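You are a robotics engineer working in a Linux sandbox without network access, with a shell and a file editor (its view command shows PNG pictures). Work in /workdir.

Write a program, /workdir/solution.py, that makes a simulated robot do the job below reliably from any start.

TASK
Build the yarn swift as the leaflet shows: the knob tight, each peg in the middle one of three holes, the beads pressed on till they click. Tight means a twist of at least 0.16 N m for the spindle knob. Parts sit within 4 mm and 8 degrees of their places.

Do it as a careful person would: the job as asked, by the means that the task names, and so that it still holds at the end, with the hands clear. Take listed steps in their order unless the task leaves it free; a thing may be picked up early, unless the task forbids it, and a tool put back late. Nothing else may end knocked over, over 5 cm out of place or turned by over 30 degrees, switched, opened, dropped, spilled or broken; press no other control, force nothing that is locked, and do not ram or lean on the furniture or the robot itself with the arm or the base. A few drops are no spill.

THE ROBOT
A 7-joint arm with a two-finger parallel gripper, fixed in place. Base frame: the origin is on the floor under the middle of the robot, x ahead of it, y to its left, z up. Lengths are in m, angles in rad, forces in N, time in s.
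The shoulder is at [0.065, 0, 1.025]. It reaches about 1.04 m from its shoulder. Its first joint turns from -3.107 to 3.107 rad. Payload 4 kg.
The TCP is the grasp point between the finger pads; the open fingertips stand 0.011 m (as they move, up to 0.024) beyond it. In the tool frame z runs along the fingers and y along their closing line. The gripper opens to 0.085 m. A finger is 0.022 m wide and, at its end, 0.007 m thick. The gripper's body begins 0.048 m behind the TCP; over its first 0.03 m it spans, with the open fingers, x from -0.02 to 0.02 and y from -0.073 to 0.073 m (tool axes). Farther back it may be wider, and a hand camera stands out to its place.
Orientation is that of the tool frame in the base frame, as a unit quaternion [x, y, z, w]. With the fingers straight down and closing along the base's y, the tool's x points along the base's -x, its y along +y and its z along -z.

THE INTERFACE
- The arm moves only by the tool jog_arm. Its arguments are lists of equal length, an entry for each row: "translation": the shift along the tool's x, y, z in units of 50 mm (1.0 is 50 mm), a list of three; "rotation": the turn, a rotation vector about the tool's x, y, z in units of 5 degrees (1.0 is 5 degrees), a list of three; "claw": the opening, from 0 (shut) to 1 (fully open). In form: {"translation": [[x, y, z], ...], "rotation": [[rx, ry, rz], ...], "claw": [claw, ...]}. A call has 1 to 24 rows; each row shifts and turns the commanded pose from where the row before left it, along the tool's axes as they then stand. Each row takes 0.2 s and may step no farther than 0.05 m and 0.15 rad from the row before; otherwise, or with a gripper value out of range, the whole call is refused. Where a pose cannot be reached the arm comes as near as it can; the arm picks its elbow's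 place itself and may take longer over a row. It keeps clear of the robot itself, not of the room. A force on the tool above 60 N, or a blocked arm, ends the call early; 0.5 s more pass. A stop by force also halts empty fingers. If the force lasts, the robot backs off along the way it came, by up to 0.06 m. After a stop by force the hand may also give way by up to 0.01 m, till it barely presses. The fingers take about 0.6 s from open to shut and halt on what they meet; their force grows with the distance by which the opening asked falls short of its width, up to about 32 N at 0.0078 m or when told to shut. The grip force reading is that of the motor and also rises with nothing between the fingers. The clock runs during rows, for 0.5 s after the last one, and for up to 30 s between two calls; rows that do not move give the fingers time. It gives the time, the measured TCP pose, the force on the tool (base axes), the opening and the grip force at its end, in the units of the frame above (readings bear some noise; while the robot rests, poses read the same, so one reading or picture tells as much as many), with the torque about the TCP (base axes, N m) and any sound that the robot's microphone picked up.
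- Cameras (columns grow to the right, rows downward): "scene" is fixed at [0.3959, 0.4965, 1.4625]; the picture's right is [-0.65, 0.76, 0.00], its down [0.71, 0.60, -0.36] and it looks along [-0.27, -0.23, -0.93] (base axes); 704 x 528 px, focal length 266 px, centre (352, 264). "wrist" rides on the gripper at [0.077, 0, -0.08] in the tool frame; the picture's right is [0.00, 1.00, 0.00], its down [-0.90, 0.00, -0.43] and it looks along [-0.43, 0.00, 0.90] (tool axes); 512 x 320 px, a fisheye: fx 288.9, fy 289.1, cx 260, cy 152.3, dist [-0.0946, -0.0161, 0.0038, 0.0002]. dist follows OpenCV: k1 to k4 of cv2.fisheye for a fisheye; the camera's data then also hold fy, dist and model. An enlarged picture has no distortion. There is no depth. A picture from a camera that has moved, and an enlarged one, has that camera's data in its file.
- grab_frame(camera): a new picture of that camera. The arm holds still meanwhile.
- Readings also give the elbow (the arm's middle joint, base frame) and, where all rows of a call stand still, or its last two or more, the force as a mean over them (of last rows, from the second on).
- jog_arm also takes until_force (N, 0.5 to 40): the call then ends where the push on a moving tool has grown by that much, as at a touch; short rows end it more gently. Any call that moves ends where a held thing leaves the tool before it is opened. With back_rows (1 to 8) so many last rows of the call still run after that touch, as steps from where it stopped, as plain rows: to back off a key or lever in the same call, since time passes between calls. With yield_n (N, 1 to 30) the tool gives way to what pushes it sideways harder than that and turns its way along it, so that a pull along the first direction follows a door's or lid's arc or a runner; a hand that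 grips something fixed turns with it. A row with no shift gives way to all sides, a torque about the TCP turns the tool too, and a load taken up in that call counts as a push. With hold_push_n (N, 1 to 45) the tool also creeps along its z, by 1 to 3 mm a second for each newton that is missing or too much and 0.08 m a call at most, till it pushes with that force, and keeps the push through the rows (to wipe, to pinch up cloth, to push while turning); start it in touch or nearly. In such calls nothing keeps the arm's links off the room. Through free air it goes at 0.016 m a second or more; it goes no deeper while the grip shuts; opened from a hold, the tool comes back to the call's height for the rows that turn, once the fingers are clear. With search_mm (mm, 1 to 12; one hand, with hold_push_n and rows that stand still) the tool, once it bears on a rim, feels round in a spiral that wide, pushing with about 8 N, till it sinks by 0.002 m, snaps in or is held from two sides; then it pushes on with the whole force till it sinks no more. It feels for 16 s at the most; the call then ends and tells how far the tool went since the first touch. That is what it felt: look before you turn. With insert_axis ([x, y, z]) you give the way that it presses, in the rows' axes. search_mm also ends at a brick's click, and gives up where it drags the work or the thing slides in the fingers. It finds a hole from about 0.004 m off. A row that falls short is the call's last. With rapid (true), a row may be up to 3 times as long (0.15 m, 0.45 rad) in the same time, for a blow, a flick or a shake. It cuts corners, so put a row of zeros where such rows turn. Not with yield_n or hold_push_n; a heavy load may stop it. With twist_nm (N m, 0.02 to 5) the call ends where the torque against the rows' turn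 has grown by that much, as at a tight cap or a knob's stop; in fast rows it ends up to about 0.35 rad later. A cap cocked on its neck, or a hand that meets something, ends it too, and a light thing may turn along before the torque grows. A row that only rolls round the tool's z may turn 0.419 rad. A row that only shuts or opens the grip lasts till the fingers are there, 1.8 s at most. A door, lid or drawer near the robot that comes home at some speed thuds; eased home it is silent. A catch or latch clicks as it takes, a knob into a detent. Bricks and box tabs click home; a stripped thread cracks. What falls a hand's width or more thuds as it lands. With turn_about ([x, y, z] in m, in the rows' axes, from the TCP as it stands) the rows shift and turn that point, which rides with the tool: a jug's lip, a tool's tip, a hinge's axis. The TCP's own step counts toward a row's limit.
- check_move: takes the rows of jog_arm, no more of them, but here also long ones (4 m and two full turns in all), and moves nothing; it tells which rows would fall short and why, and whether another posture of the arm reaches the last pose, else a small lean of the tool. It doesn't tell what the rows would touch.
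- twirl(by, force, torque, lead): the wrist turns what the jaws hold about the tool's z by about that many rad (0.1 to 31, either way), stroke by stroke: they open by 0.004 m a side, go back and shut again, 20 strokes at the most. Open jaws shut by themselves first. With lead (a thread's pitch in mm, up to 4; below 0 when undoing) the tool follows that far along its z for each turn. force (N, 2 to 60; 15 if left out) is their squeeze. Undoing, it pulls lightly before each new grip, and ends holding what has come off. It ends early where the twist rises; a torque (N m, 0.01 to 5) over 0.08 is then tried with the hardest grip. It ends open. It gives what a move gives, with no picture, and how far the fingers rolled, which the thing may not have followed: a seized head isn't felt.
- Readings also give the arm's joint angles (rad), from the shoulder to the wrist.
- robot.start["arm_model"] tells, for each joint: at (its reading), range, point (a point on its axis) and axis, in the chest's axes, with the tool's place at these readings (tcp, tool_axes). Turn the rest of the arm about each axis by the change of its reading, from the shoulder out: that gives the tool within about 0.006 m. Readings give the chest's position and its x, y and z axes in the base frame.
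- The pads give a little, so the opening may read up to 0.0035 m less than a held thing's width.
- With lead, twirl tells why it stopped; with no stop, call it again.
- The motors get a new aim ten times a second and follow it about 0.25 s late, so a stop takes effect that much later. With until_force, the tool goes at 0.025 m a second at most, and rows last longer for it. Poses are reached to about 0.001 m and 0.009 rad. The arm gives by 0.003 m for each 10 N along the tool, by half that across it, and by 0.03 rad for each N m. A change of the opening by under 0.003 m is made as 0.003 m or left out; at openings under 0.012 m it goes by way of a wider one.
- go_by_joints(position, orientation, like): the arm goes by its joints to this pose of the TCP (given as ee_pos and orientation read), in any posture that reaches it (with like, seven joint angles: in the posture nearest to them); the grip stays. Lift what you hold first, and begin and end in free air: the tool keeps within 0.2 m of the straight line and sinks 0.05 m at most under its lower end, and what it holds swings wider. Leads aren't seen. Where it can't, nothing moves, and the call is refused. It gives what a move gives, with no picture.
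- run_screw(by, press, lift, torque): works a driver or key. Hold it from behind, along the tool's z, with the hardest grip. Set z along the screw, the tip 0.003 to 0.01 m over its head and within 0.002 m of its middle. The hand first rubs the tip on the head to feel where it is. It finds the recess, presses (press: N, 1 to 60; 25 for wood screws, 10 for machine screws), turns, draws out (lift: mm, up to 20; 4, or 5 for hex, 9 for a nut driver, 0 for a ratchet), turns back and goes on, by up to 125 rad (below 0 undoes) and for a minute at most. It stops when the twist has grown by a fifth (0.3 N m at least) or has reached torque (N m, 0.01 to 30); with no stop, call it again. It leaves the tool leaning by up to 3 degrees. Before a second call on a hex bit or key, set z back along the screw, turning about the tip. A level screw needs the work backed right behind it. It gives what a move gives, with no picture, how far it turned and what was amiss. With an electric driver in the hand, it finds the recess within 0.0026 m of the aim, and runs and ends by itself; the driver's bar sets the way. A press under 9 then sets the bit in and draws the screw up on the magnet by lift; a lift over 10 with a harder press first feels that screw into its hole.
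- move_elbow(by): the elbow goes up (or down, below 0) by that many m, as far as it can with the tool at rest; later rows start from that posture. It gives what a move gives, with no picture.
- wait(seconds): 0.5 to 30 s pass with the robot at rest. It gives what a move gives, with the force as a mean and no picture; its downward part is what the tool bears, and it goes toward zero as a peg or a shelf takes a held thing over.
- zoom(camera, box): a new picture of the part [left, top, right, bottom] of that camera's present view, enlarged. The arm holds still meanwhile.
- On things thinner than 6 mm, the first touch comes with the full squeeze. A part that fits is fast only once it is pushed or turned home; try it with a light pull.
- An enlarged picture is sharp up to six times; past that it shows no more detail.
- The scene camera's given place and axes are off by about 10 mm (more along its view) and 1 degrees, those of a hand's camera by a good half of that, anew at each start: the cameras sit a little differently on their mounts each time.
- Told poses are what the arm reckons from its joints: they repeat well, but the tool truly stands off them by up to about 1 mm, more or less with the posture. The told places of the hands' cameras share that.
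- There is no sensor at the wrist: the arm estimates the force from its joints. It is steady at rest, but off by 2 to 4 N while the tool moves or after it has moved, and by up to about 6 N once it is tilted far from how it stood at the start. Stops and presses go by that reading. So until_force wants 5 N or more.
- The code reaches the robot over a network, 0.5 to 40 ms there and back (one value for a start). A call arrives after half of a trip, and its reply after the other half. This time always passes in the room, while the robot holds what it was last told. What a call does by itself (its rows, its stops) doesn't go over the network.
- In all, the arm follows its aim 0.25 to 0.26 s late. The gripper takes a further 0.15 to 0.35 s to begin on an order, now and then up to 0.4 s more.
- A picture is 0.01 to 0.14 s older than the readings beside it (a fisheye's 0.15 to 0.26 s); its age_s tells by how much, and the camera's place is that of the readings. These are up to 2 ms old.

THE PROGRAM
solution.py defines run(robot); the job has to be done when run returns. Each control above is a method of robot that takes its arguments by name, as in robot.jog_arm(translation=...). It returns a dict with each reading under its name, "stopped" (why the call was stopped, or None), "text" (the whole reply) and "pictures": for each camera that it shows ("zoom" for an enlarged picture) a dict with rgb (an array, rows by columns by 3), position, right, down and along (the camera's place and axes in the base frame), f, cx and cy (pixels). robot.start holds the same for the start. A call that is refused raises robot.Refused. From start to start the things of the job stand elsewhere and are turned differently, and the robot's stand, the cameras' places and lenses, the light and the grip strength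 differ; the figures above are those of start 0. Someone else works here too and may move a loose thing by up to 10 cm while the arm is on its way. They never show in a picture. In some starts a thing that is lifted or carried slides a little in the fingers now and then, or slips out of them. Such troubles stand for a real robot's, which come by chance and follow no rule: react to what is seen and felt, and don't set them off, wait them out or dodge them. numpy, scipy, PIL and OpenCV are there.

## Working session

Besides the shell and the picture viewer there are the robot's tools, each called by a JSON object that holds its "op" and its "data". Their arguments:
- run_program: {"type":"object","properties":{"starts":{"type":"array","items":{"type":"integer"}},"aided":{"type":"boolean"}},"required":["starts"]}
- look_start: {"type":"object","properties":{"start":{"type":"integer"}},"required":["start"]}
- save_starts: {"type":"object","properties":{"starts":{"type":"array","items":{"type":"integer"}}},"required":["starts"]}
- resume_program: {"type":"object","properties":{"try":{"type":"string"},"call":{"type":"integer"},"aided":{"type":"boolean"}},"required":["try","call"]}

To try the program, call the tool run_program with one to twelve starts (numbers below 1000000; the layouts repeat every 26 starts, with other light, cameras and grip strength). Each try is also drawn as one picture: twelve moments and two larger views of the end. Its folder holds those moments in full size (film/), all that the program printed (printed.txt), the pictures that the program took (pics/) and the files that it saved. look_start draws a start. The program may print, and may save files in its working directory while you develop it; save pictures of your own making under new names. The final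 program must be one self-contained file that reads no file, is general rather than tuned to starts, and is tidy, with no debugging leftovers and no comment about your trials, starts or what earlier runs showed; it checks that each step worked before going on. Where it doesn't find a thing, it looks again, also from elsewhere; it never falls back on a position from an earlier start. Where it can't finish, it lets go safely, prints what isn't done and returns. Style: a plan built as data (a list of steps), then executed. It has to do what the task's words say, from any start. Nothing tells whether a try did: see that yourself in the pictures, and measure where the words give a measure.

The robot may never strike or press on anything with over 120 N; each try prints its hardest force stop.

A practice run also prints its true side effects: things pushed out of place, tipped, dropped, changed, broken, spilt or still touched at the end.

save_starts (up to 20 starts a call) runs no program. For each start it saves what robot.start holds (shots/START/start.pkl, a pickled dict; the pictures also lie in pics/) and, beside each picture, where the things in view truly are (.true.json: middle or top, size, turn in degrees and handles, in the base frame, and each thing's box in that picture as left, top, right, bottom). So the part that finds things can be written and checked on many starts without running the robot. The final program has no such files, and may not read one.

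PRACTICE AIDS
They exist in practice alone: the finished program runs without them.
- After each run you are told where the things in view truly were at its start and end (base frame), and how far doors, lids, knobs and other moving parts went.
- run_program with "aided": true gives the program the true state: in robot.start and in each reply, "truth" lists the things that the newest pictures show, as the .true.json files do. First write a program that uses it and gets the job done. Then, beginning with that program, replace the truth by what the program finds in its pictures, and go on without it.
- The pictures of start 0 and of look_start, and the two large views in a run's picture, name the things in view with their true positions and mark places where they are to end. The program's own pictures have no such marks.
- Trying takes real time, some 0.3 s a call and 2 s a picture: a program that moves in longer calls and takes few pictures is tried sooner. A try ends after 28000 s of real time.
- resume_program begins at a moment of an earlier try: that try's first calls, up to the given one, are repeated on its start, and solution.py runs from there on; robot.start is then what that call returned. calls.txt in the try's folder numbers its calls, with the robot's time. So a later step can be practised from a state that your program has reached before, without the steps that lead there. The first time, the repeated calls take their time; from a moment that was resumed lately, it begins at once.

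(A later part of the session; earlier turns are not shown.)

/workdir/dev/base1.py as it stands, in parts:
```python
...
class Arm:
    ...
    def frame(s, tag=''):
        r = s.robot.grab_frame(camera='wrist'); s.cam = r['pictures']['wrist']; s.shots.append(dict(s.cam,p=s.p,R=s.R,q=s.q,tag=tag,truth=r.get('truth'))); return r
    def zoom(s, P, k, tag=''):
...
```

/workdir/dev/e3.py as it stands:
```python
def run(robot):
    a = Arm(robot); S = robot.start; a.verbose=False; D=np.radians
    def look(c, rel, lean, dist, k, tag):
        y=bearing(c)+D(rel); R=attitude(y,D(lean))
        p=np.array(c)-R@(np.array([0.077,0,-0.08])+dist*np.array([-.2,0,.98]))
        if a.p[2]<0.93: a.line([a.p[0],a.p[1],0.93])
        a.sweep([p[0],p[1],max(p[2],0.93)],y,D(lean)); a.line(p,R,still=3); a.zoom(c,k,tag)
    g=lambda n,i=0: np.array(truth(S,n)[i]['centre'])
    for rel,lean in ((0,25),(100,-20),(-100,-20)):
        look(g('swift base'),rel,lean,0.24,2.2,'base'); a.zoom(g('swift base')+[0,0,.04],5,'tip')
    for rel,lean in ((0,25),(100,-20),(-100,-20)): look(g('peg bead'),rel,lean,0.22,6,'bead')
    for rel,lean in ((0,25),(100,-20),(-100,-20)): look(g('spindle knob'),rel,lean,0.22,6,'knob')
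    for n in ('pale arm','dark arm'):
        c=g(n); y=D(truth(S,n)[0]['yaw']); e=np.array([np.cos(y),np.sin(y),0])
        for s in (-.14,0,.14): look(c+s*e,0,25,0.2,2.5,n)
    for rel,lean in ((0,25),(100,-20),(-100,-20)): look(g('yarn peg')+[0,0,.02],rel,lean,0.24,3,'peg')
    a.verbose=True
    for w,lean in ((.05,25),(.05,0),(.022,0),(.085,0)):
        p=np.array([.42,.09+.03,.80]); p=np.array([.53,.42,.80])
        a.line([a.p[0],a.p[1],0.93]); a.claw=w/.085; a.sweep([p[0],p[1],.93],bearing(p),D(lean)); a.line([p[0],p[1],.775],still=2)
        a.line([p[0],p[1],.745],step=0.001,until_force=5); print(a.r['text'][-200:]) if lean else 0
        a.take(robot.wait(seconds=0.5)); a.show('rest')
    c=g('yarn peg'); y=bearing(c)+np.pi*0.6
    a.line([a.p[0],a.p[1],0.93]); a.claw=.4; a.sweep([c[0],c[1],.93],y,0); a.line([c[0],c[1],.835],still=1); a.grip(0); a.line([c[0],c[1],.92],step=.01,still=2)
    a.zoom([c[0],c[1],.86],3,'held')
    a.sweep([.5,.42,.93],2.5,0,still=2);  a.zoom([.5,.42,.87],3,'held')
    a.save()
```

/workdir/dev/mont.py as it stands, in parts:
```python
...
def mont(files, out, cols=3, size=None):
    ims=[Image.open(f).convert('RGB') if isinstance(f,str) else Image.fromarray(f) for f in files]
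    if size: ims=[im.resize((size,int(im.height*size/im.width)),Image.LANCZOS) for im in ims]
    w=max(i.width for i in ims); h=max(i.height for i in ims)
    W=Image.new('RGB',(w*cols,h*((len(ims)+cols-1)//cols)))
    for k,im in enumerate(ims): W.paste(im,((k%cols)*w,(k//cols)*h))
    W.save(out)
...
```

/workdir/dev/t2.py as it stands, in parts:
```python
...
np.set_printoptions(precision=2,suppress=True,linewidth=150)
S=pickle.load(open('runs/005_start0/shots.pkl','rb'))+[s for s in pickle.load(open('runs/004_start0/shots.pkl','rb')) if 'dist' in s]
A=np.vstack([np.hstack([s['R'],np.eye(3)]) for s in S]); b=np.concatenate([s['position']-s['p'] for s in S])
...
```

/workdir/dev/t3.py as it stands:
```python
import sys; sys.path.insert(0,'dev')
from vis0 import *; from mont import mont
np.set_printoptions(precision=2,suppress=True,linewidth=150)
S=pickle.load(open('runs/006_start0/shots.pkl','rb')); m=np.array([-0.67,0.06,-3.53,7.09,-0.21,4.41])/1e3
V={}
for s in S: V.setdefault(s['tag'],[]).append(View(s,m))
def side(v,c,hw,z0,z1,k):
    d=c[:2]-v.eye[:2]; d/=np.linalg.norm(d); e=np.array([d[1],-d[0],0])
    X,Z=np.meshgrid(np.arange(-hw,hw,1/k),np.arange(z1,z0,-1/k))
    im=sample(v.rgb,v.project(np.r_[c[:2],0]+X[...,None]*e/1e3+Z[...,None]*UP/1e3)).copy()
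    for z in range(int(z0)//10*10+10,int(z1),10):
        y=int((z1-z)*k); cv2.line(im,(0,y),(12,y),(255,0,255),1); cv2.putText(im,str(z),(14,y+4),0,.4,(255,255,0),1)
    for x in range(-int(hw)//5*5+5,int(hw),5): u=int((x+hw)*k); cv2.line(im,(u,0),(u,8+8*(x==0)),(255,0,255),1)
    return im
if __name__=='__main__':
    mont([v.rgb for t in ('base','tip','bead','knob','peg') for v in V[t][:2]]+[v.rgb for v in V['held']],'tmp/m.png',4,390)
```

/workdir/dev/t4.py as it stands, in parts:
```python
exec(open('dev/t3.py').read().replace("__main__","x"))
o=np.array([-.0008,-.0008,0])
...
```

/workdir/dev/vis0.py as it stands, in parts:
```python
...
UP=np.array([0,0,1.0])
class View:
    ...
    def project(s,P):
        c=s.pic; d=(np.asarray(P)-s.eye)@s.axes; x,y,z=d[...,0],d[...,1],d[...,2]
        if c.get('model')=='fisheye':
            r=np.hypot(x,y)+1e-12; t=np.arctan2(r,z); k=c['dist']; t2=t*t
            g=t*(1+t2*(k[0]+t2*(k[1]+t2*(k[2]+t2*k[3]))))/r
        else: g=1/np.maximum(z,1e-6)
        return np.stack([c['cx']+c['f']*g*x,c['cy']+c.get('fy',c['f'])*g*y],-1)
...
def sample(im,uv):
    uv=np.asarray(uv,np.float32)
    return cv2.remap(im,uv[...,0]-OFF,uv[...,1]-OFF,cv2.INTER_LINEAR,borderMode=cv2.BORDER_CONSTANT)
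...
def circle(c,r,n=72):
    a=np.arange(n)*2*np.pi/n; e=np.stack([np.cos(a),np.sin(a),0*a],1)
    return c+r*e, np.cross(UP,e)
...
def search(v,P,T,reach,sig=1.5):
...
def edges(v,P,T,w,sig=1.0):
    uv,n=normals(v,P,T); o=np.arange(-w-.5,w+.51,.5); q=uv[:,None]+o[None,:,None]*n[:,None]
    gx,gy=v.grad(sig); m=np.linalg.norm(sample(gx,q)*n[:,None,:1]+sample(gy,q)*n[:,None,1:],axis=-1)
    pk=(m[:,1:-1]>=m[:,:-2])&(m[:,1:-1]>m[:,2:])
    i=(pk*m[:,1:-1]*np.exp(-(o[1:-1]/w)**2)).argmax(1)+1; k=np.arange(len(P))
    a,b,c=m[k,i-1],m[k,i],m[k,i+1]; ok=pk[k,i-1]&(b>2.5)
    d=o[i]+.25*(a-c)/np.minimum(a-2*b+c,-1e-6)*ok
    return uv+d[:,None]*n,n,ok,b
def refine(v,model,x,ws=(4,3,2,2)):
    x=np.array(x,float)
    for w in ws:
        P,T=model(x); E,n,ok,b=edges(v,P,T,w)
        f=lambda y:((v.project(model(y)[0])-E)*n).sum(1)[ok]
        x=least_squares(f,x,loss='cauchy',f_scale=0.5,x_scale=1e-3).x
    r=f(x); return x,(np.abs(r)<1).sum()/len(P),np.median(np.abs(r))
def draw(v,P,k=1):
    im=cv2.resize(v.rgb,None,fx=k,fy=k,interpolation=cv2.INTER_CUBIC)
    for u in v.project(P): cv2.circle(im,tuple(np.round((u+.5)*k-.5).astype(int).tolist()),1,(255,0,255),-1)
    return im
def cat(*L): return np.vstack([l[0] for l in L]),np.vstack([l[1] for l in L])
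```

View /workdir/tmp/m.png

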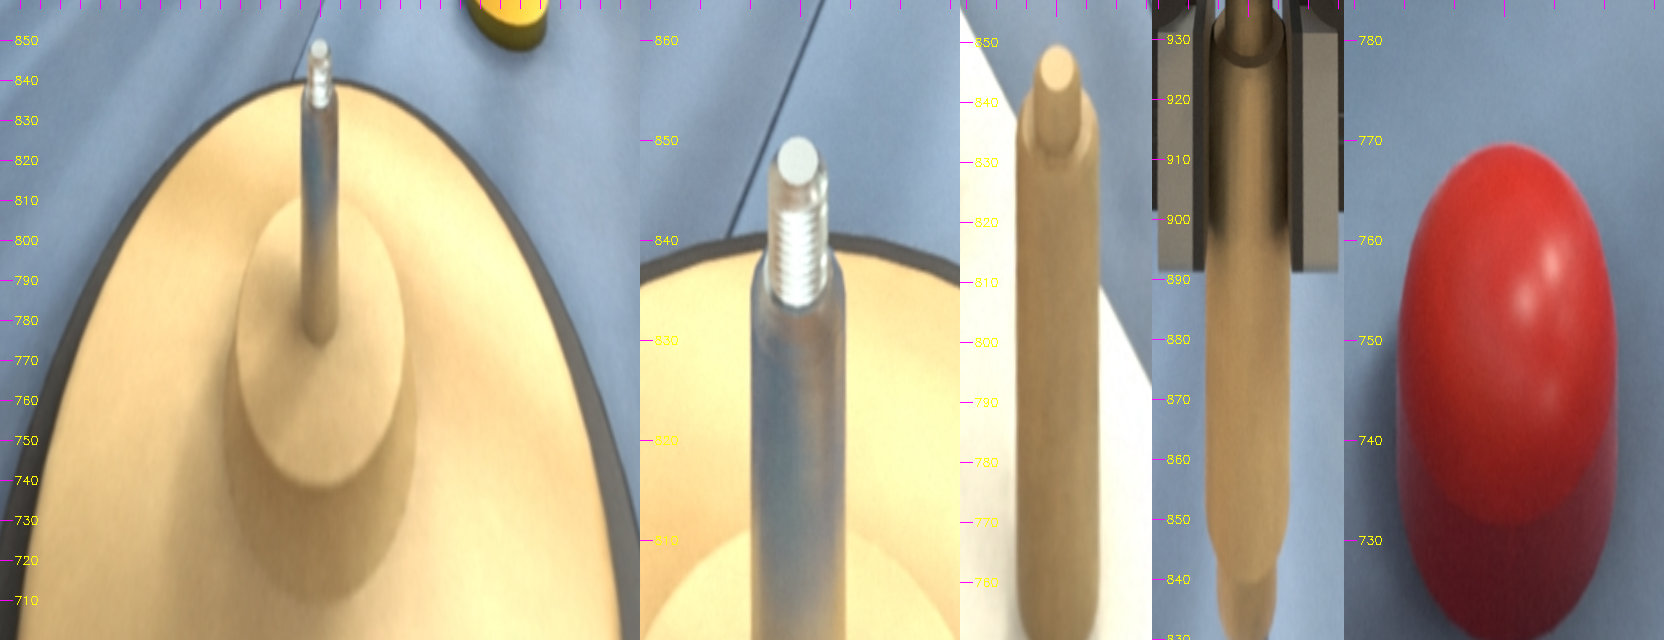

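```bash
cd /workdir; cat > dev/t5.py <<'E'
exec(open('dev/t3.py').read().replace("__main__","x"))
def arc(c,r,eye,part,n=72):
    a=np.arctan2(eye[1]-c[1],eye[0]-c[0])+{'all':np.arange(n)*2*np.pi/n,'near':np.linspace(-1.1,1.1,n//3),'far':np.pi+np.linspace(-1.3,1.3,n//3)}[part]
    e=np.stack([np.cos(a),np.sin(a),0*a],1); return c+r*e,np.cross(UP,e)
def flanks(c,r,z0,z1,eye,n=12):
    d=eye[:2]-c[:2]; a=np.arctan2(d[1],d[0]); h=np.arccos(min(r/np.linalg.norm(d),1))
    P=np.array([[c[0]+r*np.cos(a+s*h),c[1]+r*np.sin(a+s*h),z] for s in(-1,1) for z in np.linspace(z0,z1,n)]); return P,np.tile(UP,(len(P),1))
def multi(vs,model,x,ws=(6,4,3,2,2),name=''):
    x=np.array(x,float)/1e3
    for w in ws:
        EE=[edges(v,*model(x,v.eye),w) for v in vs]
        f=lambda y:np.concatenate([((v.project(model(y,v.eye)[0])-E)*n).sum(1)[ok] for v,(E,n,ok,b) in zip(vs,EE)])
        x=least_squares(f,x,loss='cauchy',f_scale=.7,x_scale=1e-3).x
    print(name,x*1e3,'%.2f'%np.median(abs(f(x)))); return x,[draw(v,model(x,v.eye)[0]) for v in vs]
C=lambda x,z:np.r_[x[:2],z]
out=[]
x,im=multi(V['base']+V['tip'],lambda x,e:cat(arc(C(x,x[3]),x[2],e,'all'),arc(C(x,x[5]),x[4],e,'all'),arc(C(x,x[7]),x[6],e,'all'),arc(C(x,x[9]),x[8],e,'all',24),flanks(x,x[10],.79,.83,e)),[360.2,498.2,75,746,66,757,21.5,781,2,848,4.7],name='base'); out+=im[:2]+im[4:5]
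def ball(c,r,eye,n=40):
    d=eye-c; L=np.linalg.norm(d); d=d/L; u=np.cross(d,UP); u/=np.linalg.norm(u); w=np.cross(d,u)
    if w[2]<0: w=-w
    a=np.linspace(0,np.pi,n); e=np.cos(a)[:,None]*u+np.sin(a)[:,None]*w
    return c+d*r*r/L+e*r*np.sqrt(1-r*r/L/L),np.cross(d,e)
x,im=multi(V['bead'],lambda x,e:cat(ball(C(x,x[3]),x[2],e),arc(C(x,x[5]),x[4],e,'near')),[153.2,607.2,11,750,10.5,740],ws=(10,6,4,3,2),name='bead'); out+=im[:2]
def poly(c,r,yaw,n=10,m=6):
    a=yaw+np.arange(n+1)*2*np.pi/n; K=c+r*np.stack([np.cos(a),np.sin(a),0*a],1); t=(np.arange(m)+1)/(m+1)
    D=np.diff(K,axis=0); return (K[:-1,None]+t[None,:,None]*D[:,None]).reshape(-1,3),np.repeat(D/np.linalg.norm(D,axis=1)[:,None],m,0)
for y0 in (-41,-23):
    x,im=multi(V['knob'],lambda x,e:cat(poly(C(x,x[3]),x[2],x[6]*100),poly(C(x,x[5]),x[4],x[6]*100)),[484.2,330.2,14,758,17,754,np.radians(y0)*10],ws=(10,6,4,3,2),name='knob')
    out+=im[1:2]
x,im=multi(V['peg'],lambda x,e:cat(arc(C(x,x[3]),x[2],e,'all',24),flanks(x,x[4],.775,.825,e)),[570.2,197.2,2.8,846,7],name='peg'); out+=im[:1]
for n,c,y in (('pale arm',(.242,.42),-42),('dark arm',(.168,.381),-42)):
    e=np.array([np.cos(np.radians(y)),np.sin(np.radians(y)),0]); H=[]
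    for v,ss in zip(V[n],((-.18,-.145,-.11),(0,),(.11,.145,.18))):
        for s in ss:
            z=.751 if s==0 and n[0]=='p' else .762
            c0=np.r_[c,z]+s*e; d,sc=search(v,*circle(c0,.0053,36),.012); xx,q,r=refine(v,lambda x:circle(C(x,z),x[2],36),np.r_[(c0+d)[:2],.0053]); H.append(xx)
    H=np.array(H); print(n,np.linalg.norm(H[:,:2]-H[3,:2],axis=1)*1e3,H[:,2]*1e3)
v=V['pale arm'][1]; c0=np.r_[.2412,.4192,.762]; e=np.array([np.cos(np.radians(-42)),np.sin(np.radians(-42)),0]); f=np.cross(UP,e)
def notch(x):
    c=C(x,.762); a=x[2]*100; e=np.array([np.cos(a),np.sin(a),0]); f=np.cross(UP,e)
    P=[c+s*x[3]*e+t*f for s in(-1,1) for t in np.linspace(-.012,.012,12)]; Q=[c+s*x[4]*f+u*t*e for s in(-1,1) for u in (-1,1) for t in np.linspace(.02,.06,12)]
    return np.array(P+Q),np.array([f]*len(P)+[e]*len(Q))
print(refine(v,notch,np.r_[c0[:2],np.radians(-42)/100,.0155,.015])[0]*1e3); out.append(v.rgb)
S4=[View(s,m) for s in pickle.load(open('runs/004_start0/shots.pkl','rb')) if 'dist' not in s]
for v,c,rs in ((S4[2],(.427,.255,.751),(20,16.3,9,5.2)),(S4[4],(.431,.381,.752),(18,5.2)),(S4[-1],(.28,.619,.75),(24,7.5))):
    mod=lambda x:cat(*[circle(C(x,c[2]),r) for r in x[2:]]); x=np.r_[c[:2],np.array(rs)/1e3]; x[:2]+=search(v,*mod(x),.005)[0][:2]; print(refine(v,mod,x,(6,4,3,2))[0]*1e3)
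mont(out,'tmp/m.png',5,310)
E
python3 dev/t5.py
```

```text
base [360.89 498.23  75.58 745.43  66.02 755.01  20.76 780.26   2.02 847.36   4.73] 0.39
bead [153.8  607.42  10.89 749.3   11.14 739.05] 0.45
knob [484.55 329.7   14.05 757.78  17.06 753.65  -4.06] 0.37
knob [484.55 329.69  14.05 757.77  17.06 753.66  -4.05] 0.38
peg [570.28 196.88   2.76 845.53   6.92] 0.18
pale arm [179.66 139.6   99.59   0.   100.02 139.96 179.87] [5.21 5.2  5.18 5.18 5.19 5.19 5.18]
dark arm [179.38 139.37  99.46   0.   100.61 140.45 180.32] [5.33 5.36 5.38 5.4  5.37 5.35 5.32]
[241.18 418.8   -7.38  15.43  15.15]
[426.57 254.1   19.96  16.34   8.95   5.08]
[429.71 380.27  17.86   5.09]
[279.45 618.01  23.87   7.5 ]
```

View /workdir/tmp/m.png

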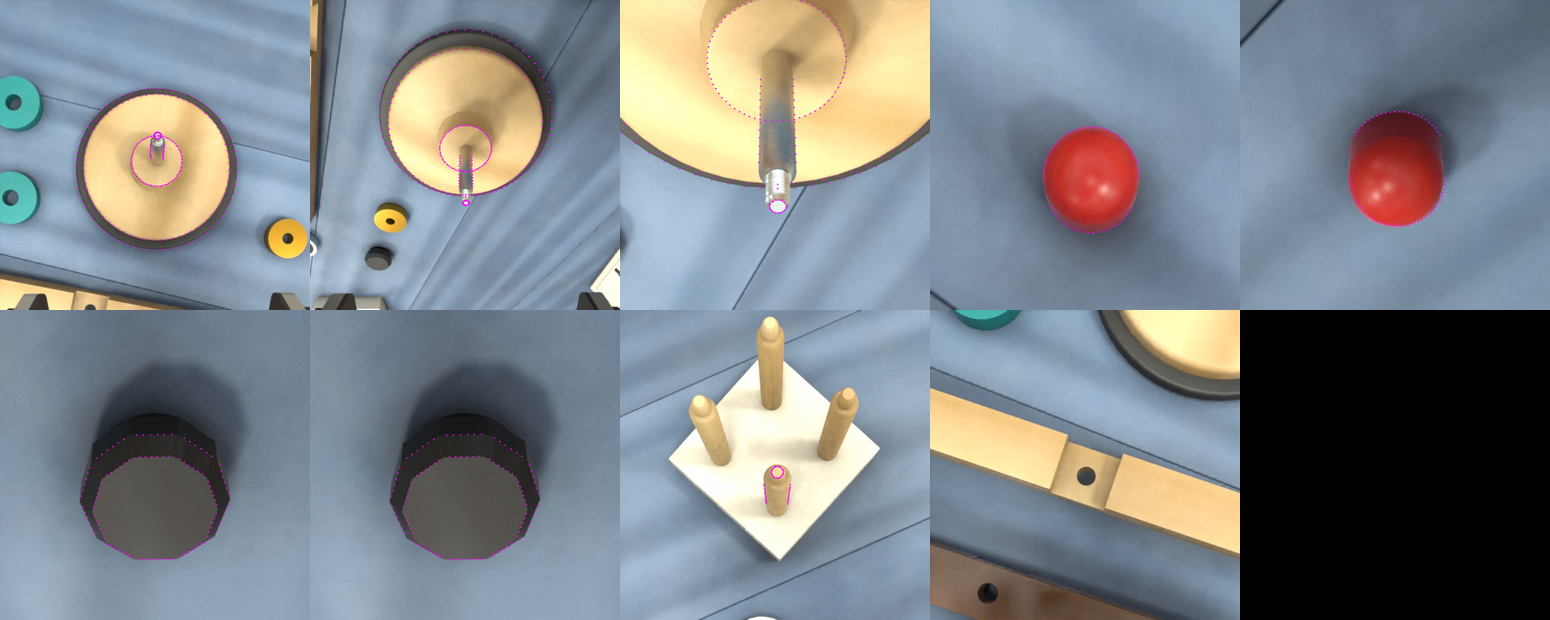

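```bash
cd /workdir; cat > dev/t6.py <<'E'
import sys,json; sys.path.insert(0,'dev')
from vis0 import *; from mont import mont
out=[]
for s in (0,1,2,3,4,5,6,7,8,10,11,12):
    d=pickle.load(open(f'shots/{s}/start.pkl','rb')); v=View(d['pictures']['scene'])
    T=json.load(open(f'shots/{s}/pics/000_scene.true.json'))['things']+json.load(open(f'shots/{s}/pics/000_wrist.true.json'))['things']
    b=np.array([t for t in T if t['name']=='swift base'][0]['centre']); az=np.arctan2(b[1],b[0]-.06); e=np.array([np.cos(az),np.sin(az),0]); f=np.array([e[1],-e[0],0])
    X,Y=np.meshgrid(np.arange(-190,190)*.0024,np.arange(170,-170,-1)*.0024)
    im=sample(v.rgb,v.project(np.r_[b[:2],.74]+X[...,None]*f+Y[...,None]*e)).copy(); cv2.circle(im,(190,170),83,(255,0,255),1); cv2.putText(im,str(s),(5,20),0,.7,(255,255,0),2); out.append(im)
mont(out,'tmp/m.png',4)
E
python3 dev/t6.py
```

```text
(no output)
```

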